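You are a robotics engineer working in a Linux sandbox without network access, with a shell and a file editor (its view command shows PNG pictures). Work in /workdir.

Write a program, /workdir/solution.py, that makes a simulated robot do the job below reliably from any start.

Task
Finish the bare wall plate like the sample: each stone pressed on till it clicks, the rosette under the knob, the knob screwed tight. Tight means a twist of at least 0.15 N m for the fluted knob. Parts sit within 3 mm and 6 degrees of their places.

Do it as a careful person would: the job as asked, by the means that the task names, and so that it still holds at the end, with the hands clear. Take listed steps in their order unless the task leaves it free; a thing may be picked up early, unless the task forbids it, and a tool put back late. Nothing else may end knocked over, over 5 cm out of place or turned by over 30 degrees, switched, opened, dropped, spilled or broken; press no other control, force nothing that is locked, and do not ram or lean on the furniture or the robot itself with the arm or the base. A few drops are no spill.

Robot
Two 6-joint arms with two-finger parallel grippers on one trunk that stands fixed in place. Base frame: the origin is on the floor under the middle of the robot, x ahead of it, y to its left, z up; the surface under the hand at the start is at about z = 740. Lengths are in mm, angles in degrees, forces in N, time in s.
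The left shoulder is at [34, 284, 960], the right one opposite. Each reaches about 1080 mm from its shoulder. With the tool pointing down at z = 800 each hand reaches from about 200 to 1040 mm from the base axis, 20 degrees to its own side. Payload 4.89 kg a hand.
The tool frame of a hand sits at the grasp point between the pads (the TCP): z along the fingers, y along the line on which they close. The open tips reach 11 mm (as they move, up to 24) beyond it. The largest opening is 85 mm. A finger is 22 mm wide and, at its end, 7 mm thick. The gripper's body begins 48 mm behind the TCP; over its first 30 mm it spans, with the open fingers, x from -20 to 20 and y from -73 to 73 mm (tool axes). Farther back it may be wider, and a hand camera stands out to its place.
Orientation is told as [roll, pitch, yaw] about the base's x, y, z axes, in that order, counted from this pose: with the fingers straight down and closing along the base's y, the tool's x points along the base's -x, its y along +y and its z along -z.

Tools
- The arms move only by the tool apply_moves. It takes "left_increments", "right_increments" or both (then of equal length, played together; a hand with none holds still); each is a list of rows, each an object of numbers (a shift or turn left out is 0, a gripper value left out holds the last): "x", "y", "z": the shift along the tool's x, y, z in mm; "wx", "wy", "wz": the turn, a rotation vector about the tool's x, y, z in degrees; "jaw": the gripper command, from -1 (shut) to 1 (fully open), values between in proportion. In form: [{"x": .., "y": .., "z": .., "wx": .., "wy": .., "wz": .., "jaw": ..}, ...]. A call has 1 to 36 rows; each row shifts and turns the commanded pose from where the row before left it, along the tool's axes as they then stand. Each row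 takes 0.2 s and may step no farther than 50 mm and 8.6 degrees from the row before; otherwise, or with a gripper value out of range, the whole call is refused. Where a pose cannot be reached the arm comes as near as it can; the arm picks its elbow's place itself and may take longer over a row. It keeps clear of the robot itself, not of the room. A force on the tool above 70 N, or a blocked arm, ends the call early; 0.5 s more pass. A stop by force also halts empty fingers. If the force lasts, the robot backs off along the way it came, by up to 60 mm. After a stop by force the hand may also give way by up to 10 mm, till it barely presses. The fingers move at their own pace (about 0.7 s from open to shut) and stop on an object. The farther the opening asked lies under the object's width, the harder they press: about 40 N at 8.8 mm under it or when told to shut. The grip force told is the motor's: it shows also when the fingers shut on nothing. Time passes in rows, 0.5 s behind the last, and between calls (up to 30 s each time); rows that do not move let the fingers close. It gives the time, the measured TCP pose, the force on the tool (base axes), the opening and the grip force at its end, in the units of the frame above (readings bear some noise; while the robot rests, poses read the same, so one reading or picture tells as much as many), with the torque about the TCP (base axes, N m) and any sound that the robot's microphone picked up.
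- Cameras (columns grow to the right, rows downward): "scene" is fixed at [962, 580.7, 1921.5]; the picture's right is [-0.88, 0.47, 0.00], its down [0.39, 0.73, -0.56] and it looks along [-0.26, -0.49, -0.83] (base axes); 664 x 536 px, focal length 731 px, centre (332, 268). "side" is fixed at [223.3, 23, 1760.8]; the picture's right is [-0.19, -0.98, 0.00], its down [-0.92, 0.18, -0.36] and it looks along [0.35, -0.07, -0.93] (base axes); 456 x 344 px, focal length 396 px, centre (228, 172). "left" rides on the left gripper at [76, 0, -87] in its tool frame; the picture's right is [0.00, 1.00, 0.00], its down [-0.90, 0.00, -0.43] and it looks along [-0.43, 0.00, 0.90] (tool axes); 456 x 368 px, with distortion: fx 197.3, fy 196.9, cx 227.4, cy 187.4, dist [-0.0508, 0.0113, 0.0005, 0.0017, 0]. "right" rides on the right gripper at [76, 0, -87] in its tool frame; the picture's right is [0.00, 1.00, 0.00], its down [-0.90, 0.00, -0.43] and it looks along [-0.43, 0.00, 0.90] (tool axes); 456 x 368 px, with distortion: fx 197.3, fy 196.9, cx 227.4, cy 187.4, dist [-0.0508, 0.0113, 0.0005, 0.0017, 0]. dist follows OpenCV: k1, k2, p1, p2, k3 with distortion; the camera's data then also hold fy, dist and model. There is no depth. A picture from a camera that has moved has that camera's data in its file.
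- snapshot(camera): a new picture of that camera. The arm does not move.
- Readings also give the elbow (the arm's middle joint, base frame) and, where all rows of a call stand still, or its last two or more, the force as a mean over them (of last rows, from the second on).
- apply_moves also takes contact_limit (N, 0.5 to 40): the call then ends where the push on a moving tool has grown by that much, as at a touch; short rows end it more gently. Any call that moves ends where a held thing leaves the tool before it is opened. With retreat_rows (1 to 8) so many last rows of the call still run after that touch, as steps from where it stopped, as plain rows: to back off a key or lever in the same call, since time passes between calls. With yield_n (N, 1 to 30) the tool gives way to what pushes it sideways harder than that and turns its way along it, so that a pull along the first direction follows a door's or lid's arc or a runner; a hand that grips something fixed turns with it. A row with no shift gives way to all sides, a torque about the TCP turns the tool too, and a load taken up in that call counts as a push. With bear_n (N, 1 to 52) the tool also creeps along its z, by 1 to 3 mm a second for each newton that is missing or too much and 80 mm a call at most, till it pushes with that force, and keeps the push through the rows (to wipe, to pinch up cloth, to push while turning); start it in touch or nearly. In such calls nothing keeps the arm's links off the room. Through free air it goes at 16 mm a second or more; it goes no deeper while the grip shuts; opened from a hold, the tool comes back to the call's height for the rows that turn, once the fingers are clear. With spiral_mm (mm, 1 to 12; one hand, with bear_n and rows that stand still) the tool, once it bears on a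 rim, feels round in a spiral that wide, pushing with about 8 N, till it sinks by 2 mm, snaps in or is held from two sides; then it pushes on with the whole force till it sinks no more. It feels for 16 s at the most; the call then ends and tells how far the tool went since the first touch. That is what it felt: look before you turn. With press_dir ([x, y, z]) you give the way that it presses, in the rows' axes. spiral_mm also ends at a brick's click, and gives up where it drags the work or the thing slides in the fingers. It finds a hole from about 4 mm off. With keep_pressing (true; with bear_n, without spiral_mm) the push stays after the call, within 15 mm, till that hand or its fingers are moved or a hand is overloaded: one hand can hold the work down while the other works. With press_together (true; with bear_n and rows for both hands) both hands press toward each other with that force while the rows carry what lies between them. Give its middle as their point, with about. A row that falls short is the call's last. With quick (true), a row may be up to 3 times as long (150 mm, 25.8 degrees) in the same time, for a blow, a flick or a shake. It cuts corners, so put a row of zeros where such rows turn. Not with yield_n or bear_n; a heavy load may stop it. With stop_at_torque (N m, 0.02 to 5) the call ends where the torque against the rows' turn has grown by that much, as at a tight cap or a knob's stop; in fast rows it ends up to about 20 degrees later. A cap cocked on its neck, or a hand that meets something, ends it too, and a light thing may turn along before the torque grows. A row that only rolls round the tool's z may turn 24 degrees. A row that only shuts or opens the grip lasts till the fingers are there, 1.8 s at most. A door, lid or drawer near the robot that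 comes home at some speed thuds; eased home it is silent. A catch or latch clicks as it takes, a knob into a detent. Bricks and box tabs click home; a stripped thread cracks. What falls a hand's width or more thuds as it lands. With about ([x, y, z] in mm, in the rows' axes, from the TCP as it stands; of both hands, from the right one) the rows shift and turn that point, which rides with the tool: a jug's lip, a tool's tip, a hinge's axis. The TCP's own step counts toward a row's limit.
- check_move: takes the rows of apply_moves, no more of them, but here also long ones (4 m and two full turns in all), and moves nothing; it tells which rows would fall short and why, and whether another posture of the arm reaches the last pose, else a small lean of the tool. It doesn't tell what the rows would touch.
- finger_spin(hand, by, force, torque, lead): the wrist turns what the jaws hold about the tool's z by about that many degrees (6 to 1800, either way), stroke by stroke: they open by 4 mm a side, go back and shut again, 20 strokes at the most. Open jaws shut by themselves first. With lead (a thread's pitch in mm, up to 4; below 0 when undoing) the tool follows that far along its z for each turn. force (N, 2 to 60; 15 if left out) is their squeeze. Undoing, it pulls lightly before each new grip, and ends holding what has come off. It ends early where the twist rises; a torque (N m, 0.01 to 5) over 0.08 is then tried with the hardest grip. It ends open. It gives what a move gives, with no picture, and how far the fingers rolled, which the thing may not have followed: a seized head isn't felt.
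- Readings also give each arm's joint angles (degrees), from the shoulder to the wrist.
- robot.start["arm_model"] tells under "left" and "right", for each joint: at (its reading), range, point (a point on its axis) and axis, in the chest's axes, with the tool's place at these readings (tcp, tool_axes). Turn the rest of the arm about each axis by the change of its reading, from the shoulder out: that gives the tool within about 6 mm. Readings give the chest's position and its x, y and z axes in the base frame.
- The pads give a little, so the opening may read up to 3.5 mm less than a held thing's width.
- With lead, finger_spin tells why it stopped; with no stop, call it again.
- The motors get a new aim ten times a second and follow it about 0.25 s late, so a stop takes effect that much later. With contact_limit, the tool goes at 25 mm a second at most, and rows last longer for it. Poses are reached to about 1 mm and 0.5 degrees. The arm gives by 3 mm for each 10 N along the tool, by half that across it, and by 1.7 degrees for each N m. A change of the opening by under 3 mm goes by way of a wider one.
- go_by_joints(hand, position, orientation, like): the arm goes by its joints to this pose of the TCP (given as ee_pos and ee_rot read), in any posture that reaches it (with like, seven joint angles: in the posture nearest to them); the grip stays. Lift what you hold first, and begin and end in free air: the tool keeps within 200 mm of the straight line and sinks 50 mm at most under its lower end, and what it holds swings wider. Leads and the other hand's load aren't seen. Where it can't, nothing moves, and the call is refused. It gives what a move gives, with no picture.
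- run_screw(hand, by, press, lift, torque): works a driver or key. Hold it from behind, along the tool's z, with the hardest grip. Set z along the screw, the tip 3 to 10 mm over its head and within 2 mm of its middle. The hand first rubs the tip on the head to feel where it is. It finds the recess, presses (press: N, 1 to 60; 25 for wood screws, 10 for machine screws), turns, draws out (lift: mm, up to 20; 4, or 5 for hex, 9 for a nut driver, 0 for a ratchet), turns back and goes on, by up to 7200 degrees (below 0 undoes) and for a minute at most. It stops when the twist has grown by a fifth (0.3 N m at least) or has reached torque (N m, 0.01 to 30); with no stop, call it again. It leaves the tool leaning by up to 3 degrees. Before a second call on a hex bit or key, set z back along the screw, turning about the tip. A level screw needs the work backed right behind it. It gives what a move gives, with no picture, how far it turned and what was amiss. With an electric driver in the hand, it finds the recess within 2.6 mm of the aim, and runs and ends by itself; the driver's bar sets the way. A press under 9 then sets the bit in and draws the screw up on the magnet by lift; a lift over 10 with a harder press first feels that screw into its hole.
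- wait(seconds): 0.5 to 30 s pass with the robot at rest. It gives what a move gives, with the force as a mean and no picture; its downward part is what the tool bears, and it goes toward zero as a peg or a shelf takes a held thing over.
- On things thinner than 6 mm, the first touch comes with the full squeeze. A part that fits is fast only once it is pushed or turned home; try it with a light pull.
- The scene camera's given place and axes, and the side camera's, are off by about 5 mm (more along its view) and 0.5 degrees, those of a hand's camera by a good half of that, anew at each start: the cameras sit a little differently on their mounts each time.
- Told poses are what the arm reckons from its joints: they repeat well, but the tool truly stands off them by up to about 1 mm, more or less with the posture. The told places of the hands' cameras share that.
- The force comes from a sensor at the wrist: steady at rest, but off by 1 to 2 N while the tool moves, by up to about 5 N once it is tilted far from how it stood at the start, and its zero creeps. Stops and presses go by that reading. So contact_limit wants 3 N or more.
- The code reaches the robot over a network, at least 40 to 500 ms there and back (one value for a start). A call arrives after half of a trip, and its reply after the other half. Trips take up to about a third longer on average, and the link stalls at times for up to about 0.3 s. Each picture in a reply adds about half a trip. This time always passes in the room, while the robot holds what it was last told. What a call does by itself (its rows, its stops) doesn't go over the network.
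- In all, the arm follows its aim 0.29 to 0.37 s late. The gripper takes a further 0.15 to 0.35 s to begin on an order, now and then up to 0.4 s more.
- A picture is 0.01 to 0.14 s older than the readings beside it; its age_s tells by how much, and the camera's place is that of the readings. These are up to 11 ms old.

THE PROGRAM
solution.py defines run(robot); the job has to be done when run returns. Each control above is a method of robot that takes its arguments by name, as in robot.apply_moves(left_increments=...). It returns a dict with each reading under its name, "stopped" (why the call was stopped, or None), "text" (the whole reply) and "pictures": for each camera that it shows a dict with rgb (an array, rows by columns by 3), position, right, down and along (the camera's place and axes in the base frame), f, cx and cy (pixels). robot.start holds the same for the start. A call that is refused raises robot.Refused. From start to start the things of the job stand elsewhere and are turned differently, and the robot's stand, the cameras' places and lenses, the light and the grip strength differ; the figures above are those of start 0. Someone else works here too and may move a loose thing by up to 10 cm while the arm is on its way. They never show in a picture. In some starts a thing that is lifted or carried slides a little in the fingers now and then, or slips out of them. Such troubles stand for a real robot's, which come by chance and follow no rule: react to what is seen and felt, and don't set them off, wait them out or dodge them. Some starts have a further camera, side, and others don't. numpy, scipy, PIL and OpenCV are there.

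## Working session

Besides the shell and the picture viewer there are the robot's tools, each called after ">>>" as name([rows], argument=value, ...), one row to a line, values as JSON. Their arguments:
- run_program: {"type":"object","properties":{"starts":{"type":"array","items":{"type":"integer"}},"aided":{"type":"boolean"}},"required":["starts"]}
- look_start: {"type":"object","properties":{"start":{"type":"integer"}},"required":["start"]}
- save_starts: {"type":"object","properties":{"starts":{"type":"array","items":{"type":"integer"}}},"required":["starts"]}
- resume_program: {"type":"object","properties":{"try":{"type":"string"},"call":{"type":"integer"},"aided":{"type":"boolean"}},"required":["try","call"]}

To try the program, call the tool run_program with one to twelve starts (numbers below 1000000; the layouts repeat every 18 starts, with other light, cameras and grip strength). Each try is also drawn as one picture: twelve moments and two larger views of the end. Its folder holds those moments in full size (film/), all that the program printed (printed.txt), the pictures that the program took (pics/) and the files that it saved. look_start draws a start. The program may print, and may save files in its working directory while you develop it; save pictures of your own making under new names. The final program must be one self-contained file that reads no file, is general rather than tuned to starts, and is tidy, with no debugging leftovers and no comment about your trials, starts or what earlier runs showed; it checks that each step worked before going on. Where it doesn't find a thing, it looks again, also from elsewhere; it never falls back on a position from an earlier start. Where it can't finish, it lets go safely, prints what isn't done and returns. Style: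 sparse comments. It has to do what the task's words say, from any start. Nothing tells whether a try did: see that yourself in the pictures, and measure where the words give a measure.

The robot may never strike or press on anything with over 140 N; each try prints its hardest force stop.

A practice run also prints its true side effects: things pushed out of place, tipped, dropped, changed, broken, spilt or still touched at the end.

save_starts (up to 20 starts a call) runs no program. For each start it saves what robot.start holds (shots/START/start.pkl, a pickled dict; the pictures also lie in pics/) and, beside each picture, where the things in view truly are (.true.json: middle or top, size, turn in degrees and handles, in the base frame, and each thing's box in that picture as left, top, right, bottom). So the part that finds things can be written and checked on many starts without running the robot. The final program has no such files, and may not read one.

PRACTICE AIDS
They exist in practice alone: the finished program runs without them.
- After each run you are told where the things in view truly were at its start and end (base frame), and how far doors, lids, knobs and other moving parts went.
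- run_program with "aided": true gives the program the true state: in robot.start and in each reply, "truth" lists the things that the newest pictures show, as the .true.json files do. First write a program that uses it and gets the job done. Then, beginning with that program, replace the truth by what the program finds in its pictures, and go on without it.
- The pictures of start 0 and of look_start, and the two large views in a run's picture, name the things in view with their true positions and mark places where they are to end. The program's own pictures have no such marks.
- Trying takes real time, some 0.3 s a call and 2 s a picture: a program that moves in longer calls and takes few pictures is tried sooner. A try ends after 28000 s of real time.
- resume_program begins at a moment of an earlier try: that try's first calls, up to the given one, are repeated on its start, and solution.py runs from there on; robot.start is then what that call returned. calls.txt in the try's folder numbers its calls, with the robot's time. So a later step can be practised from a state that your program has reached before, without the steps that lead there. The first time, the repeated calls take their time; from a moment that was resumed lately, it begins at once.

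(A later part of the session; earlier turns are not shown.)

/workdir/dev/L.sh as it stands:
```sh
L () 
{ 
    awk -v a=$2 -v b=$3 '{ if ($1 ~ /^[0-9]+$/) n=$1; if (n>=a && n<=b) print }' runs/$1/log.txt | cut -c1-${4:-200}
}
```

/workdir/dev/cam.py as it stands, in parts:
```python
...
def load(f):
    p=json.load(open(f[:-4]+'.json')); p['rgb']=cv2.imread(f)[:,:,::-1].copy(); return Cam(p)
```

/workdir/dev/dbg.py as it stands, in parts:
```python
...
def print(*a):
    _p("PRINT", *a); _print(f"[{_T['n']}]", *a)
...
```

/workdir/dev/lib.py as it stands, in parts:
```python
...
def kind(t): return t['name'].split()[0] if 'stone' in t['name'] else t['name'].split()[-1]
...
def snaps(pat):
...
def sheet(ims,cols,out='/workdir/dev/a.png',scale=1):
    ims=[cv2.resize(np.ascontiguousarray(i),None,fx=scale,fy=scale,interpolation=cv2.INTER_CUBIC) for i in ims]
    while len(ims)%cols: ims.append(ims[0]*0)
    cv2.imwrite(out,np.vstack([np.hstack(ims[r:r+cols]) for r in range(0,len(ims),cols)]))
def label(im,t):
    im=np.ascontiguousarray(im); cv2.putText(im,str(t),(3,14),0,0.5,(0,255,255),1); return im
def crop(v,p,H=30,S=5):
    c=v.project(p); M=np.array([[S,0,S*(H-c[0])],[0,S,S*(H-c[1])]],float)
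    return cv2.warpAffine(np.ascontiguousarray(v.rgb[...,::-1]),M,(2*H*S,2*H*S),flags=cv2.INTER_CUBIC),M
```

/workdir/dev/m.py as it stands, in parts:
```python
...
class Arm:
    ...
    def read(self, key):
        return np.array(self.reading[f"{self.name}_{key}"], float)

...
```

View /workdir/dev/a.png

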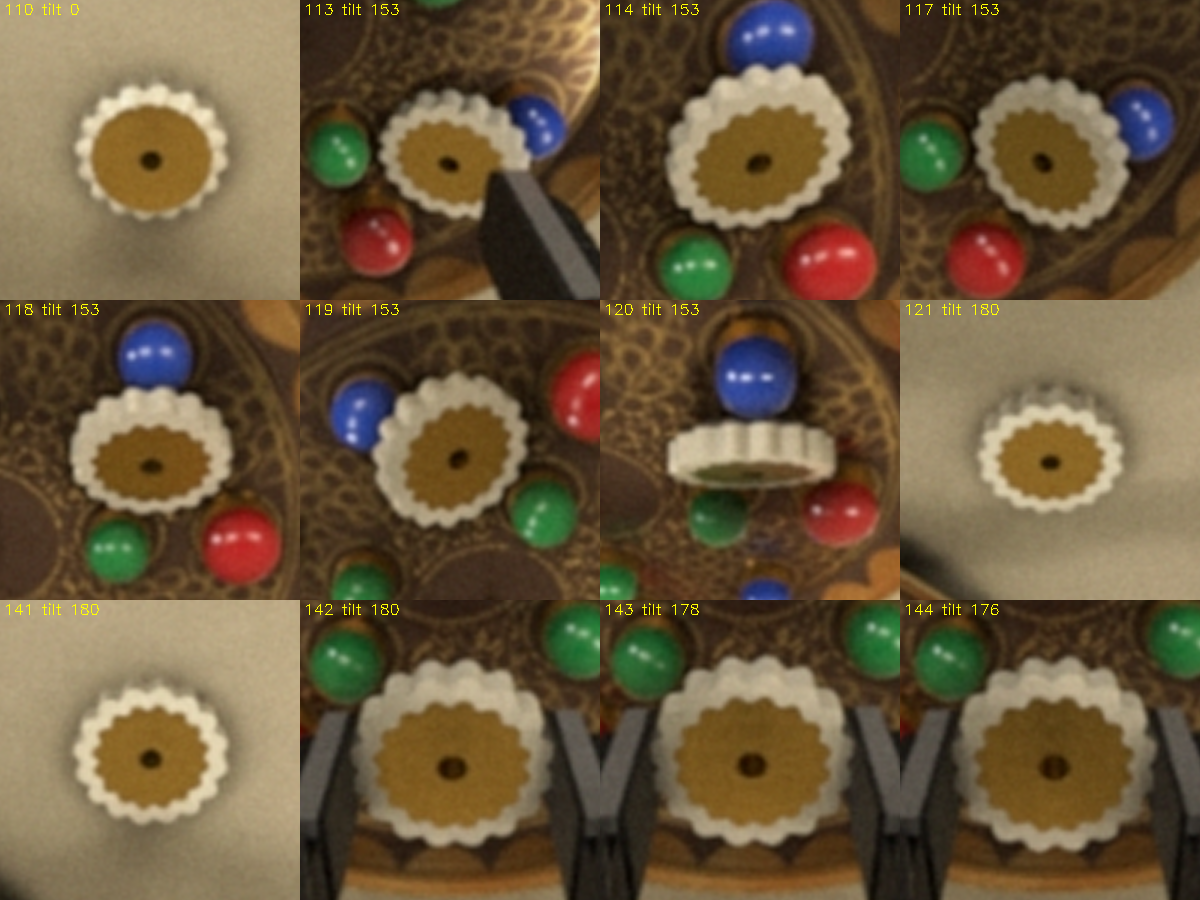

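```bash
cd /workdir && . dev/L.sh; L 015_start21 228 300 210 | grep -v "travel \[" ; L 015_start21 330 375 210 | grep -v "travel \["
```

```text
228 snap left inspect/views_round pic 63 [('red', [830.0, 10.0, 758.0], 147)]
   STANCE <genexpr> 4 blue [831.91, 9.66, 758.23] tilt 150 match 0.9 ([754.0, 54.0, 756.0], 0)
   STANCE <genexpr> 4 red [830.91, 10.16, 756.89] tilt 150 match 0.85 ([830.0, 10.0, 758.0], 147)
230 snap left inspect/find_stray/views_round pic 64 [('red', [830.0, 10.0, 758.0], 147)]
232 snap left inspect/find_stray/views_round pic 65 [('red', [830.0, 10.0, 758.0], 147)]
234 snap left inspect/find_stray/views_round pic 66 [('red', [830.0, 10.0, 758.0], 147)]
236 snap left inspect/find_stray/views_round pic 67 [('red', [830.0, 10.0, 758.0], 147)]
   STANCE <genexpr> 4 blue [831.41, 12.16, 758.08] tilt 160 match 0.84 ([754.0, 54.0, 756.0], 0)
   STANCE <genexpr> 4 red [829.91, 9.66, 756.89] tilt 150 match 0.86 ([830.0, 10.0, 758.0], 147)
238 395.4 l inspect/put_right/close_on [828.0, 16.6, 773.8] [-0.1, -35.1, -78.4] F [-0.2, 0.6, 1.9] Tz 0.03 w 37.0 0.0  
239 397.1 l put_right/close_on/grip [828.1, 16.6, 773.9] [-0.1, -34.6, -78.4] F [0.2, 0.1, 2.2] Tz 0.02 w 24.4 21.3  
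240 399.6 l inspect/put_right/is_fast [828.3, 16.5, 780.8] [-0.1, -34.6, -78.4] F [-0.1, 0.6, 1.8] Tz 0.0 w 24.4 21.2  
241 400.5 l put_right/lift/rise [828.3, 16.6, 815.3] [0.0, -34.7, -78.3] F [0.2, 0.6, 1.6] Tz -0.01 w 24.4 21.1  
243 408.3 l _sd2/set_down/lower [741.0, -68.0, 764.8] [-0.2, 45.2, 45.6] F [0.6, 0.2, 2.7] Tz 0.04 w 24.4 20.8 STOP 2 (left hand): the force on the tool changed by as much as was asked; the commanded pose now l
244 409.8 l lower/let_go/grip [741.0, -67.9, 764.9] [-0.2, 45.2, 45.6] F [0.4, 0.1, 1.1] Tz 0.03 w 43.6 0.1  
245 410.9 l lower/let_go/rise [741.0, -68.4, 810.9] [0.4, 44.9, 46.1] F [0.6, -0.6, 0.3] Tz -0.03 w 43.6 0.0  
PRINT Setback: a red part lay on the plate.
247 snap left recover pic 68 [('red', [726.0, -85.0, 749.0], 180)]
249 snap left inspect/view_plate pic 69 [('red', [726.0, -85.0, 749.0], 180)]
   PLATE 5 moved [-0.02, -0.25, 0.05, 1.65] err [-0.11, -0.6, 0.13]
251 snap left inspect/views_round pic 70 [('red', [726.0, -85.0, 749.0], 180)]
253 snap left inspect/views_round pic 71 [('red', [726.0, -85.0, 749.0], 180)]
255 snap left inspect/views_round pic 72 [('red', [726.0, -85.0, 749.0], 180)]
257 snap left inspect/views_round pic 73 [('red', [726.0, -85.0, 749.0], 180)]
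   STANCE <genexpr> 4 blue [781.89, 261.4, 770.25] tilt 60 match -0.03 ([788.0, 290.0, 749.0], 0)
   STANCE <genexpr> 4 red [747.89, 261.4, 782.42] tilt 60 match -0.78 ([729.0, 112.0, 756.0], 0)
259 snap left fetch/pick/sight pic 74 [('red', [726.0, -85.0, 749.0], 180)]
   STANCE sight 1 red [728.91, -85.45, 748.47] tilt 160 match 0.67 ([726.0, -85.0, 749.0], 180)
   FIT sight red moved None err None dz -0.65 ([726.0, -85.0, 749.0], 173.0, 180)
261 snap left sight/identify/views_round pic 75 [('red', [726.0, -85.0, 749.0], 180)]
263 snap left sight/identify/views_round pic 76 [('red', [726.0, -85.0, 749.0], 180)]
265 snap left sight/identify/views_round pic 77 [('red', [726.0, -85.0, 749.0], 180)]
267 snap left sight/identify/views_round pic 78 [('red', [726.0, -85.0, 749.0], 180)]
   STANCE <genexpr> 4 blue [728.41, -84.95, 748.08] tilt 160 match 0.8 ([754.0, 54.0, 756.0], 0)
   STANCE <genexpr> 4 knob [725.91, -84.95, 753.35] tilt 0 match 0.72 ([516.0, -127.0, 755.0], 0)
   STANCE <genexpr> 4 red [726.41, -84.95, 748.05] tilt 180 match 0.67 ([726.0, -85.0, 749.0], 180)
   STANCE <genexpr> 4 rosette [730.41, -84.95, 744.65] tilt 0 match 0.25 ([638.0, 231.0, 745.0], 0)
PRINT Setback: the red part could not be made out.
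269 snap left recover pic 79 [('red', [726.0, -85.0, 749.0], 180)]
271 snap left inspect/view_plate pic 80 [('red', [726.0, -85.0, 749.0], 180)]
   PLATE 5 moved [0.07, 0.58, -0.03, 1.34] err [-0.04, -0.02, 0.1]
273 snap left inspect/views_round pic 81 [('red', [726.0, -85.0, 749.0], 180)]
275 snap left inspect/views_round pic 82 [('red', [726.0, -85.0, 749.0], 180)]
277 snap left inspect/views_round pic 83 [('red', [726.0, -85.0, 749.0], 180)]
279 snap left inspect/views_round pic 84 [('red', [726.0, -85.0, 749.0], 180)]
281 snap left fetch/pick/sight pic 85 [('red', [726.0, -85.0, 749.0], 180)]
   STANCE sight 1 blue [788.63, 289.25, 748.35] tilt 0 match 0.6 ([788.0, 290.0, 749.0], 0)
   FIT sight blue moved [1.03, -0.02] err [0.66, -0.77] dz -0.65 ([788.0, 290.0, 749.0], 148.0, 0)
283 470.5 l fetch/pick/close_on [788.5, 289.7, 765.4] [0.0, 0.0, -2.6] F [-0.1, 0.1, 0.1] Tz 0.02 w 32.0 0.0  
284 472.2 l pick/close_on/grip [788.6, 289.7, 765.4] [0.5, 0.1, -2.6] F [-0.2, 0.2, -0.2] Tz 0.01 w 20.1 21.2  
285 473.3 l pick/lift/rise [788.6, 289.6, 813.0] [0.0, 0.0, -2.6] F [0.0, 0.0, -0.6] Tz 0.0 w 20.1 20.7  
287 snap left _aim2/aim/view_plate pic 86 [('red', [726.0, -85.0, 749.0], 180)]
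   PLATE 5 moved [-0.4, -0.06, -0.06, 1.65] err [-0.44, -0.08, 0.04]
   FIT aim blue moved [-0.13, -0.09] err [0.3, 0.5] dz -0.84 ([870.0, 171.0, 798.0], -167.0, 1)
288 477.9 l set_stone/come_close [870.3, 172.2, 779.8] [0.2, -0.1, 43.3] F [-0.2, 0.4, -0.1] Tz 0.01 w 20.1 21.0  
289 478.8 l set_stone/come_close/settle [870.3, 171.9, 781.4] [-0.3, 0.1, 42.8] F [0.0, 0.5, 0.0] Tz -0.01 w 20.1 21.2  
290 479.7 l set_stone/come_close/settle [870.4, 172.0, 779.9] [0.2, -0.1, 42.8] F [0.1, 0.4, -0.1] Tz 0.01 w 20.1 20.9  
291 482.2 l set_stone/feel_in [870.6, 171.9, 772.4] [0.6, -0.2, 42.8] F [-0.4, 0.1, 1.7] Tz 0.01 w 20.1 21.3 STOP 8 (left hand): it sank and bears again, or is held from two sides; the commanded pose is now th 
292 483.8 l set_stone/let_go/grip [870.6, 171.9, 772.4] [0.6, -0.2, 42.8] F [0.2, 0.0, 0.0] Tz 0.01 w 27.1 0.0  
293 484.9 l set_stone/let_go/rise [871.5, 171.7, 810.9] [-0.2, -0.2, 42.7] F [0.4, 0.5, 0.1] Tz 0.01 w 27.1 0.1  
295 snap left set_stone/view_plate pic 87 [('red', [726.0, -85.0, 749.0], 180)]
   PLATE 5 moved [0.08, -0.21, 0.07, 1.7] err [-0.36, -0.29, -0.89]
297 snap left fetch/pick/sight pic 88 [('red', [726.0, -85.0, 749.0], 180)]
   STANCE sight 1 red [560.26, 52.6, 748.35] tilt 0 match 0.61 ([560.0, 53.0, 749.0], 0)
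   FIT sight red moved [1.62, 0.07] err [0.38, -0.33] dz -0.65 ([560.0, 53.0, 749.0], -113.0, 0)
299 493.5 l fetch/pick/close_on [560.6, 52.6, 765.6] [0.0, -0.2, 1.2] F [0.2, 0.3, 0.0] Tz 0.0 w 37.3 0.1  
300 495.0 l pick/close_on/grip [560.5, 52.6, 765.4] [0.0, -0.2, 1.2] F [0.5, 0.1, 0.0] Tz 0.01 w 24.8 21.1  
330 snap left loose/search/survey pic 94 [('red', [726.0, -85.0, 749.0], 180)]
332 snap left loose/search/survey pic 95 [('red', [726.0, -85.0, 749.0], 180)]
335 snap right loose/search/survey pic 96 [('red', [726.0, -85.0, 749.0], 180)]
337 snap right loose/search/survey pic 97 [('red', [726.0, -85.0, 749.0], 180)]
340 snap left search/identify/views_round pic 98 [('red', [726.0, -85.0, 749.0], 180)]
342 snap left search/identify/views_round pic 99 [('red', [726.0, -85.0, 749.0], 180)]
344 snap left search/identify/views_round pic 100 [('red', [726.0, -85.0, 749.0], 180)]
346 snap left search/identify/views_round pic 101 [('red', [726.0, -85.0, 749.0], 180)]
   STANCE <genexpr> 4 knob [638.29, 232.98, 751.43] tilt 120 match 0.95 ([516.0, -127.0, 755.0], 0)
   STANCE <genexpr> 4 red [637.29, 230.48, 748.47] tilt 160 match 0.88 ([729.0, 112.0, 756.0], 0)
   STANCE <genexpr> 4 rosette [638.79, 230.48, 744.65] tilt 0 match 0.85 ([638.0, 231.0, 745.0], 0)
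349 snap right search/identify/views_round pic 102 [('red', [726.0, -85.0, 749.0], 180)]
351 snap right search/identify/views_round pic 103 [('red', [726.0, -85.0, 749.0], 180)]
353 snap right search/identify/views_round pic 104 [('red', [726.0, -85.0, 749.0], 180)]
355 snap right search/identify/views_round pic 105 [('red', [726.0, -85.0, 749.0], 180)]
   STANCE <genexpr> 4 knob [516.55, -126.4, 753.35] tilt 0 match 0.74 ([516.0, -127.0, 755.0], 0)
   STANCE <genexpr> 4 red [517.55, -126.4, 748.47] tilt 160 match 0.58 ([726.0, -85.0, 749.0], 180)
   STANCE <genexpr> 4 rosette [512.05, -128.9, 761.94] tilt 80 match 0.43 ([638.0, 231.0, 745.0], 0)
357 snap right loose/search/survey pic 106 [('red', [726.0, -85.0, 749.0], 180)]
359 snap right loose/search/survey pic 107 [('red', [726.0, -85.0, 749.0], 180)]
361 snap right loose/search/survey pic 108 [('red', [726.0, -85.0, 749.0], 180)]
363 snap right loose/search/survey pic 109 [('red', [726.0, -85.0, 749.0], 180)]
366 snap left loose/search/survey pic 110 [('red', [726.0, -85.0, 749.0], 180)]
368 snap left loose/search/survey pic 111 [('red', [726.0, -85.0, 749.0], 180)]
370 snap left loose/search/survey pic 112 [('red', [726.0, -85.0, 749.0], 180)]
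372 snap left loose/search/survey pic 113 [('red', [726.0, -85.0, 749.0], 180)]
373 snap scene loose/search/scene pic 114 [('red', [726.0, -85.0, 749.0], 180)]
PRINT Setback: no loose red part was seen on the table.
375 snap left recover pic 115 [('red', [726.0, -85.0, 749.0], 180)]
```

```bash
cd /workdir && . dev/L.sh; L 015_start29 699 790 250 | grep -v "views_round/travel \["
```

```text
699 1160.1 l lower/let_go/rise [545.2, 261.4, 810.3] [0.0, 44.9, 3.5] F [0.0, -0.3, -0.4] Tz -0.14 w 42.5 0.1  
PRINT Setback: a knob part had fallen over.
700 1161.6 l recover/travel [545.0, 261.4, 840.1] [-0.3, 44.8, 3.3] F [0.0, 0.7, 0.0] Tz -0.05 w 85.2 0.1  
701 snap left recover pic 219 [('knob', [501.0, 254.0, 752.0], 180)]
702 1164.8 l inspect/view_plate/travel [718.8, 121.3, 824.3] [-0.1, 0.1, 0.0] F [-0.7, 0.4, -0.4] Tz -0.07 w 85.2 0.1  
703 snap left inspect/view_plate pic 220 [('knob', [501.0, 254.0, 752.0], 180)]
   PLATE 5 moved [-0.22, -0.07, -0.01, 1.87] err [-0.31, -0.51, -0.29]
705 snap left inspect/views_round pic 221 [('knob', [501.0, 254.0, 752.0], 180)]
707 snap left inspect/views_round pic 222 [('knob', [501.0, 254.0, 752.0], 180)]
709 snap left inspect/views_round pic 223 [('knob', [501.0, 254.0, 752.0], 180)]
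711 snap left inspect/views_round pic 224 [('knob', [501.0, 254.0, 752.0], 180)]
712 1180.2 l pick/sight/travel [499.1, 253.7, 818.6] [0.1, 0.0, 1.9] F [-0.5, -1.0, 0.7] Tz -0.04 w 54.5 0.0  
713 snap left fetch/pick/sight pic 225 [('knob', [501.0, 254.0, 752.0], 180)]
   STANCE sight 1 knob [503.54, 254.04, 753.1] tilt 0 match 0.6 ([501.0, 254.0, 752.0], 180)
   FIT sight knob moved [-0.38, -0.05] err [2.16, -0.01] dz 1.6 ([501.0, 254.0, 752.0], -164.0, 180)
715 snap left sight/identify/views_round pic 226 [('knob', [501.0, 254.0, 752.0], 180)]
717 snap left sight/identify/views_round pic 227 [('knob', [501.0, 254.0, 752.0], 180)]
719 snap left sight/identify/views_round pic 228 [('knob', [501.0, 254.0, 752.0], 180)]
721 snap left sight/identify/views_round pic 229 [('knob', [501.0, 254.0, 752.0], 180)]
   STANCE <genexpr> 4 knob [502.54, 254.04, 753.1] tilt 0 match 0.7 ([501.0, 254.0, 752.0], 180)
722 1195.0 l pick/close_on/travel [503.7, 254.9, 809.6] [0.1, 0.1, 1.8] F [-0.6, -0.1, 0.2] Tz -0.03 w 36.0 0.1  
723 1197.2 l fetch/pick/close_on [503.1, 252.9, 770.2] [0.1, 0.0, 1.8] F [-0.7, 0.5, 0.2] Tz -0.02 w 36.0 0.2  
724 1198.2 l pick/close_on/settle [503.3, 254.3, 770.0] [0.1, 0.0, 1.8] F [-0.7, -0.5, 0.3] Tz -0.03 w 36.0 0.1  
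725 1199.8 l pick/close_on/grip [503.2, 254.5, 770.2] [-0.3, -0.2, 1.8] F [-0.2, -0.1, 0.7] Tz -0.06 w 24.5 36.4  
726 1200.9 l pick/lift/rise [503.1, 254.2, 818.0] [0.1, 0.1, 1.8] F [0.1, -0.5, -1.3] Tz -0.07 w 24.5 37.0  
727 1202.9 l aim/view_plate/travel [717.4, 117.4, 818.6] [0.1, -0.2, -3.5] F [-1.2, 0.3, -0.7] Tz -0.06 w 24.5 36.3  
728 snap left _aim2/aim/view_plate pic 230 [('knob', [716.0, 117.0, 802.0], 176)]
   PLATE 5 moved [0.09, 0.4, -0.04, 1.61] err [-0.22, -0.11, -0.33]
   FIT aim knob moved [2.95, -1.03] err [4.3, -0.58] dz -0.0 ([716.0, 117.0, 802.0], -170.0, 176)
729 1204.2 l start_knob/come_close/travel [674.4, 121.8, 818.0] [-0.1, -0.1, -3.4] F [-0.8, -0.1, -1.3] Tz -0.05 w 24.5 36.0  
730 1205.7 l screw_knob/start_knob/come_close [675.5, 120.7, 799.4] [0.0, -0.1, -3.4] F [-0.9, 0.1, 0.0] Tz -0.03 w 24.5 36.5  
731 1206.9 l screw_knob/start_knob [675.2, 120.7, 795.4] [0.0, 0.0, -3.4] F [-0.6, 0.1, 1.2] Tz -0.04 w 24.5 36.7 STOP 1 (left hand): the force on the tool changed by as much as was asked; the commanded pose now li 
732 1238.5 l screw_knob/spin [675.1, 120.9, 792.5] [-0.1, 0.1, 16.3] F [-0.1, -1.0, 0.0] Tz -0.05 w 0.0 29.7 the grip shut on nothing {'fingers rolled': 340.0, 'strokes': 3}
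733 1239.8 l screw_knob [675.3, 120.9, 794.8] [-0.2, 0.1, -3.3] F [-1.0, 0.6, 0.8] Tz -0.04 w 0.0 29.8  
734 1240.9 l screw_knob/resists_twist/grip [675.3, 120.9, 794.7] [-0.2, 0.1, -3.2] F [-0.8, 0.7, 0.1] Tz -0.05 w 0.0 29.7  
735 1242.6 l screw_knob/resists_twist/grip [675.3, 120.9, 794.7] [-0.2, 0.1, -3.2] F [-0.8, 0.7, 0.1] Tz -0.04 w 30.7 0.1  
736 1245.4 l screw_knob/spin [675.3, 120.9, 794.7] [-0.2, 0.1, -3.2] F [-0.9, 0.3, 0.3] Tz -0.04 w 0.0 29.8 the jaws are shut, and hold nothing {'fingers rolled': 0.0, 'strokes': 0}
737 1246.3 l screw_knob [675.2, 120.8, 794.8] [0.2, -0.3, -3.7] F [-0.7, -0.4, 0.2] Tz -0.05 w 0.0 29.7  
738 1247.4 l screw_knob/resists_twist/grip [675.2, 120.8, 794.7] [0.2, -0.3, -3.7] F [-0.5, -0.1, 0.3] Tz -0.05 w 0.0 30.4  
739 1249.1 l screw_knob/resists_twist/grip [675.2, 120.8, 794.7] [0.2, -0.3, -3.7] F [-0.5, -0.3, 0.2] Tz -0.05 w 30.7 0.1  
740 1251.9 l screw_knob/spin [675.2, 120.8, 794.7] [0.2, -0.3, -3.7] F [-0.2, -0.4, 0.3] Tz -0.04 w 0.0 29.0 the jaws are shut, and hold nothing {'fingers rolled': 0.0, 'strokes': 0}
741 1252.8 l screw_knob [675.2, 120.9, 794.7] [-0.2, 0.1, -3.2] F [-1.0, -0.1, 0.1] Tz -0.04 w 0.0 29.9  
742 1253.9 l screw_knob/resists_twist/grip [675.3, 120.9, 794.8] [-0.2, 0.1, -3.2] F [-0.6, 0.4, 0.0] Tz -0.05 w 0.0 29.8  
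743 1255.4 l screw_knob/resists_twist/grip [675.3, 120.9, 794.8] [-0.2, 0.1, -3.2] F [-0.5, 0.2, -0.3] Tz -0.05 w 30.7 0.0  
744 1257.9 l screw_knob/spin [675.3, 120.9, 794.8] [-0.2, 0.1, -3.2] F [-0.9, 0.0, -0.3] Tz -0.05 w 0.0 29.5 the jaws are shut, and hold nothing {'fingers rolled': 0.0, 'strokes': 0}
745 1258.8 l screw_knob [675.2, 120.9, 793.6] [-0.2, 0.1, -3.2] F [-0.8, -0.3, 0.1] Tz -0.05 w 0.0 29.6  
746 1259.9 l screw_knob/resists_twist/grip [675.2, 120.9, 793.7] [-0.2, 0.1, -3.2] F [-0.6, -0.4, 0.1] Tz -0.04 w 0.0 30.1  
747 1261.6 l screw_knob/resists_twist/grip [675.2, 120.9, 793.7] [-0.2, 0.1, -3.2] F [-0.6, 0.0, 0.3] Tz -0.04 w 30.7 0.0  
748 1264.1 l screw_knob/spin [675.2, 120.9, 793.7] [-0.2, 0.1, -3.2] F [-0.2, 0.1, 0.4] Tz -0.05 w 0.0 29.1 the jaws are shut, and hold nothing {'fingers rolled': 0.0, 'strokes': 0}
749 1265.0 l screw_knob [674.9, 119.3, 794.7] [0.6, 0.0, -3.7] F [-0.7, -0.3, 0.8] Tz -0.03 w 0.0 29.5  
750 1266.1 l screw_knob/resists_twist/grip [674.9, 119.4, 794.7] [0.5, 0.0, -3.7] F [-0.7, -0.2, 0.6] Tz -0.04 w 0.0 30.1  
751 1267.8 l screw_knob/resists_twist/grip [674.9, 119.4, 794.7] [0.5, 0.0, -3.7] F [-0.7, -0.2, 0.2] Tz -0.05 w 30.7 0.1  
752 1270.6 l screw_knob/spin [674.9, 119.4, 794.7] [0.5, 0.0, -3.7] F [-1.1, -0.3, 0.2] Tz -0.04 w 0.0 30.2 the jaws are shut, and hold nothing {'fingers rolled': 0.0, 'strokes': 0}
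753 1271.5 l screw_knob [675.3, 121.2, 794.7] [-0.2, 0.1, -3.2] F [-0.2, 0.1, -0.2] Tz -0.03 w 0.0 30.0  
754 1272.6 l screw_knob/resists_twist/grip [675.3, 121.2, 794.6] [-0.2, 0.1, -3.2] F [-0.2, -0.3, -0.2] Tz -0.03 w 0.0 29.9  
755 1274.5 l screw_knob/resists_twist/grip [675.3, 121.2, 794.6] [-0.2, 0.1, -3.2] F [0.1, -0.2, -0.1] Tz -0.03 w 30.7 0.1  
756 1277.3 l screw_knob/spin [675.3, 121.2, 794.6] [-0.2, 0.1, -3.2] F [-0.5, -0.3, 0.0] Tz -0.03 w 0.0 29.7 the jaws are shut, and hold nothing {'fingers rolled': 0.0, 'strokes': 0}
757 1278.3 l screw_knob [675.3, 121.2, 794.6] [-0.2, 0.1, -3.2] F [-0.2, -0.2, -0.4] Tz -0.04 w 0.0 29.7  
758 1279.4 l screw_knob/resists_twist/grip [675.3, 121.2, 794.6] [-0.2, 0.1, -3.2] F [-0.3, -0.4, 0.0] Tz -0.04 w 0.0 29.7  
759 1281.1 l screw_knob/resists_twist/grip [675.2, 121.1, 794.6] [0.2, -0.3, -3.2] F [-0.4, -0.5, 0.0] Tz -0.04 w 30.7 0.1  
760 1283.6 l screw_knob/spin [675.2, 121.1, 794.6] [0.2, -0.3, -3.2] F [0.1, -0.3, 0.0] Tz -0.03 w 0.0 29.8 the jaws are shut, and hold nothing {'fingers rolled': 0.0, 'strokes': 0}
761 1284.5 l screw_knob [675.2, 121.2, 794.6] [-0.2, 0.1, -3.7] F [-0.1, -0.2, 0.2] Tz -0.05 w 0.0 29.6  
762 1285.6 l screw_knob/resists_twist/grip [675.2, 121.2, 794.6] [-0.2, 0.1, -3.7] F [-0.1, -0.4, 0.1] Tz -0.04 w 0.0 29.6  
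763 1287.3 l screw_knob/resists_twist/grip [675.2, 121.2, 794.6] [-0.2, 0.1, -3.7] F [-0.1, -0.4, 0.5] Tz -0.03 w 30.7 0.0  
764 1290.1 l screw_knob/spin [675.2, 121.2, 794.6] [-0.2, 0.1, -3.7] F [0.0, -0.5, 0.4] Tz -0.04 w 0.0 29.7 the jaws are shut, and hold nothing {'fingers rolled': 0.0, 'strokes': 0}
765 1291.0 l screw_knob [674.8, 119.6, 794.5] [-0.2, 0.1, -3.2] F [-0.4, -0.3, 0.0] Tz -0.04 w 0.0 29.8  
766 1292.1 l screw_knob/resists_twist/grip [674.8, 119.7, 794.5] [-0.2, 0.1, -3.2] F [0.0, 0.1, 0.0] Tz -0.05 w 0.0 29.9  
767 1293.6 l screw_knob/resists_twist/grip [674.8, 119.7, 794.5] [-0.2, 0.1, -3.2] F [-0.2, -0.1, 0.2] Tz -0.04 w 30.7 0.0  
768 1296.1 l screw_knob/spin [674.8, 119.7, 794.5] [-0.2, 0.1, -3.2] F [-0.4, -0.5, 0.3] Tz -0.05 w 0.0 29.3 the jaws are shut, and hold nothing {'fingers rolled': 0.0, 'strokes': 0}
769 1297.0 l screw_knob [675.4, 121.2, 793.7] [0.5, 0.0, -3.7] F [-0.2, -0.1, -0.2] Tz -0.02 w 0.0 29.6  
770 1298.1 l screw_knob/resists_twist/grip [675.4, 120.9, 793.7] [0.5, 0.0, -3.7] F [-0.6, -0.4, 0.0] Tz -0.03 w 0.0 29.9  
771 1299.8 l screw_knob/resists_twist/grip [675.4, 121.0, 793.7] [0.5, 0.0, -3.7] F [-0.4, -0.2, -0.2] Tz -0.03 w 30.7 0.0  
772 1302.6 l screw_knob/spin [675.4, 121.0, 793.7] [0.5, 0.0, -3.7] F [-0.4, -0.4, -0.2] Tz -0.02 w 0.0 29.5 the jaws are shut, and hold nothing {'fingers rolled': 0.0, 'strokes': 0}
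773 1304.8 l screw_knob/spin [675.4, 120.9, 793.7] [0.5, 0.0, -3.7] F [-0.1, -0.6, -0.2] Tz -0.03 w 0.0 29.8 the jaws are shut, and hold nothing {'fingers rolled': 0.0, 'strokes': 0}
774 1307.0 l screw_knob/spin [675.4, 121.0, 793.7] [0.5, 0.0, -3.7] F [-0.3, -0.3, -0.2] Tz -0.03 w 0.0 30.1 the jaws are shut, and hold nothing {'fingers rolled': 0.0, 'strokes': 0}
775 1309.2 l screw_knob/spin [675.4, 121.0, 793.7] [0.5, 0.0, -3.7] F [-0.2, -0.4, 0.4] Tz -0.03 w 0.0 29.7 the jaws are shut, and hold nothing {'fingers rolled': 0.0, 'strokes': 0}
776 1310.1 l screw_knob/rise [675.7, 121.0, 831.7] [-0.2, 0.0, -3.7] F [-0.1, -0.1, 0.6] Tz -0.06 w 0.0 29.6  
777 1311.6 l inspect/view_plate/travel [717.5, 121.1, 824.1] [0.2, 0.1, 0.3] F [-0.6, 0.0, 0.0] Tz -0.04 w 85.2 0.1  
778 snap left inspect/view_plate pic 231 [('knob', [655.0, 93.0, 759.0], 90)]
   PLATE 5 moved [-0.0, -0.16, 0.05, 2.07] err [-0.22, -0.27, -0.28]
780 snap left inspect/views_round pic 232 [('knob', [655.0, 93.0, 759.0], 90)]
782 snap left inspect/views_round pic 233 [('knob', [655.0, 93.0, 759.0], 90)]
784 snap left inspect/views_round pic 234 [('knob', [655.0, 93.0, 759.0], 90)]
786 snap left inspect/views_round pic 235 [('knob', [655.0, 93.0, 759.0], 90)]
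787 1324.8 l withdraw [668.0, 121.4, 844.2] [0.1, -25.1, -0.1] F [-1.3, -0.1, -0.2] Tz -0.04 w 85.2 0.0  
788 1327.7 l withdraw/park/travel [428.9, 518.4, 959.8] [-0.5, -0.2, 0.0] F [0.0, -0.2, -0.5] Tz -0.04 w 85.2 0.1  
PRINT Not done: tightening the knob.
```

```bash
cd /workdir && . dev/L.sh; L 015_start29 660 700 200 | grep -v "views_round/travel \[" | cut -c1-170; cat > dev/t30.py <<'E'
exec(open('/workdir/dev/lib.py').read())
ims=[]
for run,k,idx in (('015_start21','red',(64,65,66,67,75,76,77,78)),('015_start29','knob',(215,216,217,218,226,227,228,229)),('015_start21','knob',(102,103,104,105))):
  S=list(snaps(run))
  for i in idx:
    d=S[i]; t=sorted([t for t in d['truth'] if kind(t)==k and 'sample' not in t['name']],key=lambda t:-t['tilt'])
    if not t: continue
    im,M=crop(d['view'],np.array(t[0]['centre'],float),H=30,S=4); ims.append(label(im,f"{i} tilt {t[0]['tilt']}"))
sheet(ims,4)
E
python3 dev/t30.py
```

```text
660 snap left inspect/find_stray/views_round pic 207 [('knob', [742.0, 192.0, 760.0], 129)]
   STANCE <genexpr> 4 knob [742.9, 192.34, 763.1] tilt 0 match 0.85 ([742.0, 192.0, 760.0], 129)
661 1093.7 l put_right/close_on/travel [742.5, 190.1, 812.3] [0.1, -15.0, 71.4] F [-1.0, -0.1, 0.4] Tz -0.06 w 35.3 0.0  
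662 1095.6 l inspect/put_right/close_on [742.5, 190.1, 780.3] [0.1, -15.0, 71.8] F [-1.0, 1.2, 1.2] Tz -0.07 w 35.3 0.0  
663 1097.4 l put_right/close_on/grip [742.5, 190.1, 780.5] [0.1, -15.0, 71.8] F [-0.7, 1.1, 2.1] Tz -0.06 w 31.2 36.4  
664 1099.9 l inspect/put_right/is_fast [742.5, 190.3, 786.2] [0.1, -15.0, 71.8] F [-0.2, 0.5, -0.5] Tz -0.06 w 31.2 36.6  
665 1100.8 l put_right/lift/rise [742.4, 190.7, 819.9] [-0.1, -15.0, 71.8] F [-0.6, 0.7, -0.9] Tz -0.06 w 31.2 37.3  
666 1103.5 l _sd2/set_down/travel [527.4, 259.3, 818.4] [0.3, -15.2, 3.4] F [-0.2, -0.1, -0.3] Tz -0.03 w 31.2 36.7  
667 1106.3 l _sd2/set_down/lower [527.7, 259.7, 773.0] [-0.1, -15.3, 3.5] F [-0.2, -0.1, 0.2] Tz -0.02 w 30.7 36.8 STOP 2 (left hand): the force on the tool changed by as
668 1108.0 l lower/let_go/grip [527.7, 259.6, 773.0] [-0.1, -15.4, 3.5] F [-1.0, -0.6, 0.7] Tz 0.0 w 48.7 0.1  
669 1108.9 l lower/let_go/rise [527.7, 259.4, 809.9] [-0.1, -15.4, 3.5] F [-1.1, 0.2, -0.2] Tz -0.05 w 48.7 0.1  
PRINT Setback: a knob part lay on the plate.
670 1110.4 l recover/travel [527.8, 259.4, 840.1] [-0.1, -15.4, 3.5] F [-1.0, 0.2, -0.7] Tz -0.02 w 85.2 0.1  
671 snap left recover pic 208 [('knob', [521.0, 259.0, 753.0], 129)]
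672 1112.7 l inspect/view_plate/travel [717.8, 120.7, 823.3] [0.0, 0.5, 0.1] F [-0.2, 1.1, 0.2] Tz -0.03 w 85.2 0.0  
673 snap left inspect/view_plate pic 209 [('knob', [521.0, 259.0, 753.0], 129)]
   PLATE 5 moved [0.01, -0.27, 0.03, 1.87] err [-0.1, -0.43, -0.29]
675 snap left inspect/views_round pic 210 [('knob', [521.0, 259.0, 753.0], 129)]
677 snap left inspect/views_round pic 211 [('knob', [521.0, 259.0, 753.0], 129)]
679 snap left inspect/views_round pic 212 [('knob', [521.0, 259.0, 753.0], 129)]
681 snap left inspect/views_round pic 213 [('knob', [521.0, 259.0, 753.0], 129)]
682 1128.2 l pick/sight/travel [522.3, 255.7, 818.3] [-0.1, -0.2, 3.3] F [0.3, -0.5, 0.2] Tz -0.03 w 54.5 0.0  
683 snap left fetch/pick/sight pic 214 [('knob', [521.0, 259.0, 753.0], 129)]
   STANCE sight 1 knob [522.6, 258.27, 750.5] tilt 90 match 0.79 ([521.0, 259.0, 753.0], 129)
   FIT sight knob moved [-1.13, 3.41] err [-0.03, 1.18] dz 0.6 ([521.0, 259.0, 753.0], 38.0, 129)
685 snap left sight/identify/views_round pic 215 [('knob', [521.0, 259.0, 753.0], 129)]
687 snap left sight/identify/views_round pic 216 [('knob', [521.0, 259.0, 753.0], 129)]
689 snap left sight/identify/views_round pic 217 [('knob', [521.0, 259.0, 753.0], 129)]
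691 snap left sight/identify/views_round pic 218 [('knob', [521.0, 259.0, 753.0], 129)]
   STANCE <genexpr> 4 knob [521.6, 259.27, 751.12] tilt 130 match 0.81 ([521.0, 259.0, 753.0], 129)
692 1145.1 l put_right/close_on/travel [523.1, 265.7, 812.2] [-0.1, -35.1, -99.3] F [-0.1, -1.0, 0.2] Tz -0.08 w 36.7 0.0  
693 1147.5 l sight/put_right/close_on [522.2, 264.9, 768.0] [-0.2, -35.1, -99.1] F [0.1, -1.1, 0.5] Tz -0.08 w 36.7 0.1  
694 1149.1 l put_right/close_on/grip [522.3, 265.0, 768.0] [-0.1, -35.1, -99.1] F [0.2, -0.9, 0.2] Tz -0.08 w 24.0 36.6  
695 1150.2 l put_right/lift/rise [522.5, 265.1, 820.3] [0.1, -34.9, -99.1] F [-0.7, -0.4, -1.3] Tz -0.02 w 24.0 37.2  
696 1154.7 l _sd2/set_down/travel [544.7, 261.3, 811.0] [0.1, 45.2, 3.7] F [0.1, -0.2, -0.3] Tz -0.13 w 24.0 36.5  
697 1157.5 l _sd2/set_down/lower [544.7, 261.4, 765.6] [0.2, 45.1, 3.6] F [0.6, -0.1, 0.4] Tz -0.09 w 24.0 36.8 STOP 2 (left hand): the force on the tool changed by as mu
698 1159.2 l lower/let_go/grip [544.7, 261.5, 765.7] [0.1, 45.1, 3.6] F [0.7, -0.1, -0.5] Tz -0.11 w 42.5 0.1  
699 1160.1 l lower/let_go/rise [545.2, 261.4, 810.3] [0.0, 44.9, 3.5] F [0.0, -0.3, -0.4] Tz -0.14 w 42.5 0.1  
PRINT Setback: a knob part had fallen over.
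700 1161.6 l recover/travel [545.0, 261.4, 840.1] [-0.3, 44.8, 3.3] F [0.0, 0.7, 0.0] Tz -0.05 w 85.2 0.1  
```

View /workdir/dev/a.png

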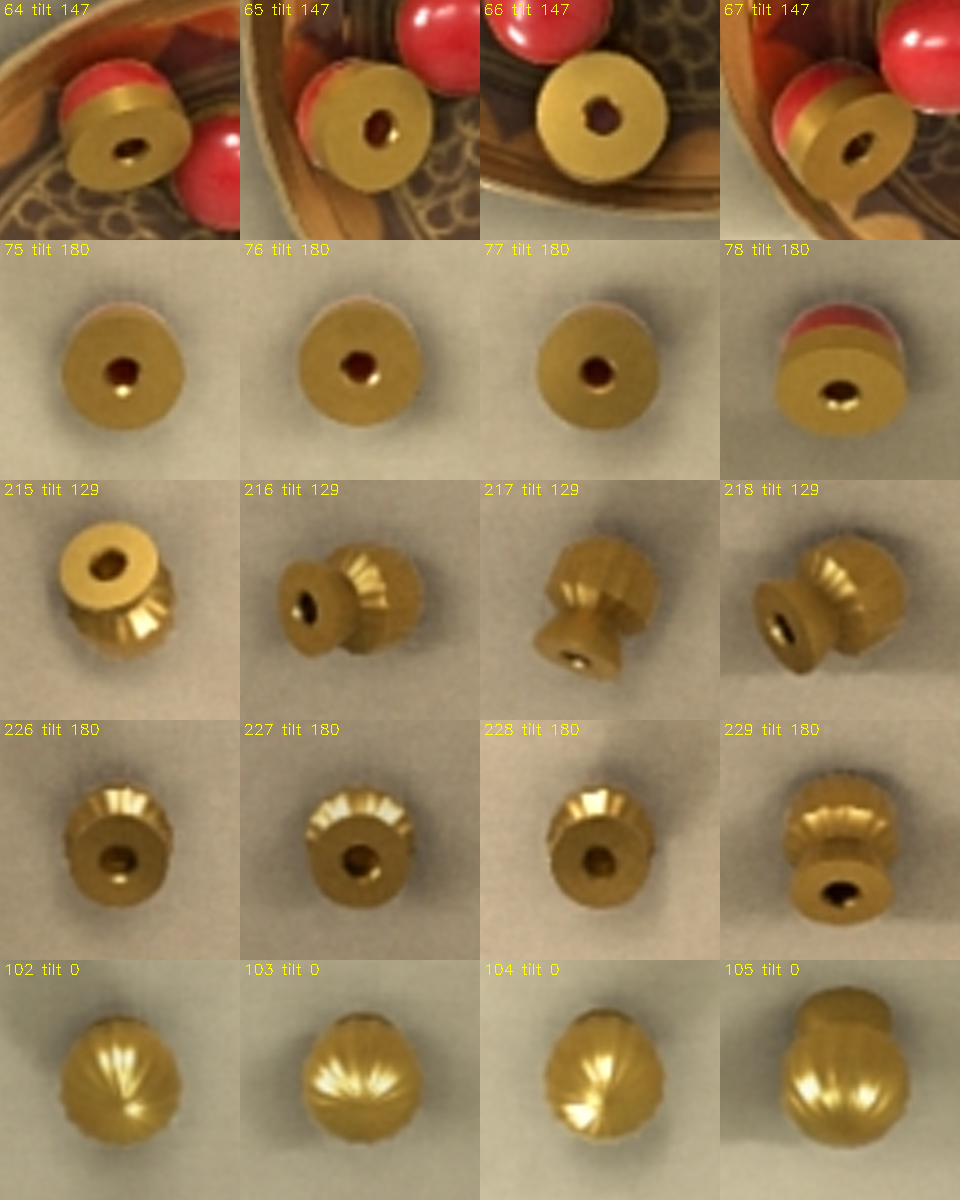

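```bash
cd /workdir && cat > dev/t31.py <<'E'
exec(open('/workdir/dev/lib.py').read())
import collections
seqs=collections.defaultdict(list)
for pat in ('009*','01[0-5]*'):
  for f in sorted(glob.glob(f'/workdir/runs/{pat}/snaps.pkl')):
    last={}
    for i,d in enumerate(pickle.load(open(f,'rb'))):
        held=[h['kind'] for h in d['hold'].values() if h] if 'hold' in d else []
        for t in d['truth']:
            if 'sample' in t['name'] or t.get('tilt',0)<8 or t['centre'][2]>790: continue
            key=(kind(t),t['tilt'],tuple(t['centre']))
            if key not in last:
                last[key]=1
                onp=d['plate'] and np.linalg.norm(np.array(t['centre'][:2])-d['plate']['centre'])<130
                seqs[f.split('/')[-2]].append(f"{kind(t)}{'P' if onp else ''}:{t['tilt']}/{t['centre'][2]:.0f}@{i}")
for r,s in seqs.items(): print(r,' '.join(s))
E
python3 dev/t31.py
```

```text
010_start0 redP:15/759@23 redP:18/759@25 redP:18/759@42 redP:18/759@48 redP:18/759@60 redP:18/759@64
011_start18 redP:14/759@24 knobP:90/759@30 redP:90/760@33
011_start2 blueP:90/757@31 greenP:24/759@37 greenP:24/759@44 blueP:90/757@44
011_start4 redP:23/760@21
012_start0 blueP:9/758@59
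012_start2 redP:116/759@24 redP:116/759@52 redP:116/759@60
012_start3 redP:74/761@45 redP:74/761@53 redP:72/761@71 redP:75/762@72 redP:74/762@85
013_start1 redP:23/760@29 redP:23/760@39 rosetteP:25/761@80 rosetteP:22/765@90
013_start10 redP:18/759@52 redP:95/759@62 greenP:90/757@85 blueP:180/756@108 blue:90/750@118 rosetteP:27/761@142 knobP:165/761@166 knob:90/752@176
013_start12 blueP:92/757@51 blueP:90/757@68 blueP:90/757@78 rosetteP:24/761@121
013_start14 redP:14/759@65 redP:45/762@85 rosetteP:24/761@118 knobP:90/759@142 knob:90/752@152
013_start15 redP:180/756@61 red:180/749@71 blueP:90/757@78 blueP:90/757@98 blueP:139/757@115 blue:180/749@251
013_start16 greenP:90/757@29 redP:114/759@55 red:90/753@75 redP:12/758@99 blueP:90/757@116 blue:138/750@126 greenP:76/761@136
013_start17 blueP:90/757@87
013_start6 greenP:90/757@56 green:90/750@66 greenP:88/757@127 green:90/750@137 rosetteP:25/761@167 rosetteP:26/761@177
015_start15 blueP:90/757@29 blueP:90/757@46 greenP:90/757@66 green:90/750@76 redP:177/756@104 red:90/753@114 rosetteP:21/760@147 knobP:90/759@175 knobP:90/759@185 knobP:90/759@195 knobP:90/759@215 knob:90/752@225
015_start16 greenP:90/757@32 greenP:93/757@49 redP:90/760@78 rosetteP:153/759@111 rosette:180/746@121 rosette:180/746@145 rosette:180/746@165 rosette:180/746@199 rosette:180/746@239
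015_start21 redP:147/758@58 red:180/749@68
015_start23 knobP:90/759@156 knob:90/752@166
015_start25 knobP:90/759@108 knob:90/752@118
015_start26 blueP:90/757@53 blueP:112/757@105 blue:90/750@115 rosetteP:29/762@139
015_start29 redP:16/759@49 blueP:168/756@95 blue:90/750@105 redP:180/756@112 red:90/753@122 knobP:129/760@198 knob:129/753@208 knob:180/752@219 knobP:90/759@231
015_start31 greenP:139/757@49 green:180/749@59 green:90/750@69 green:90/750@91
```

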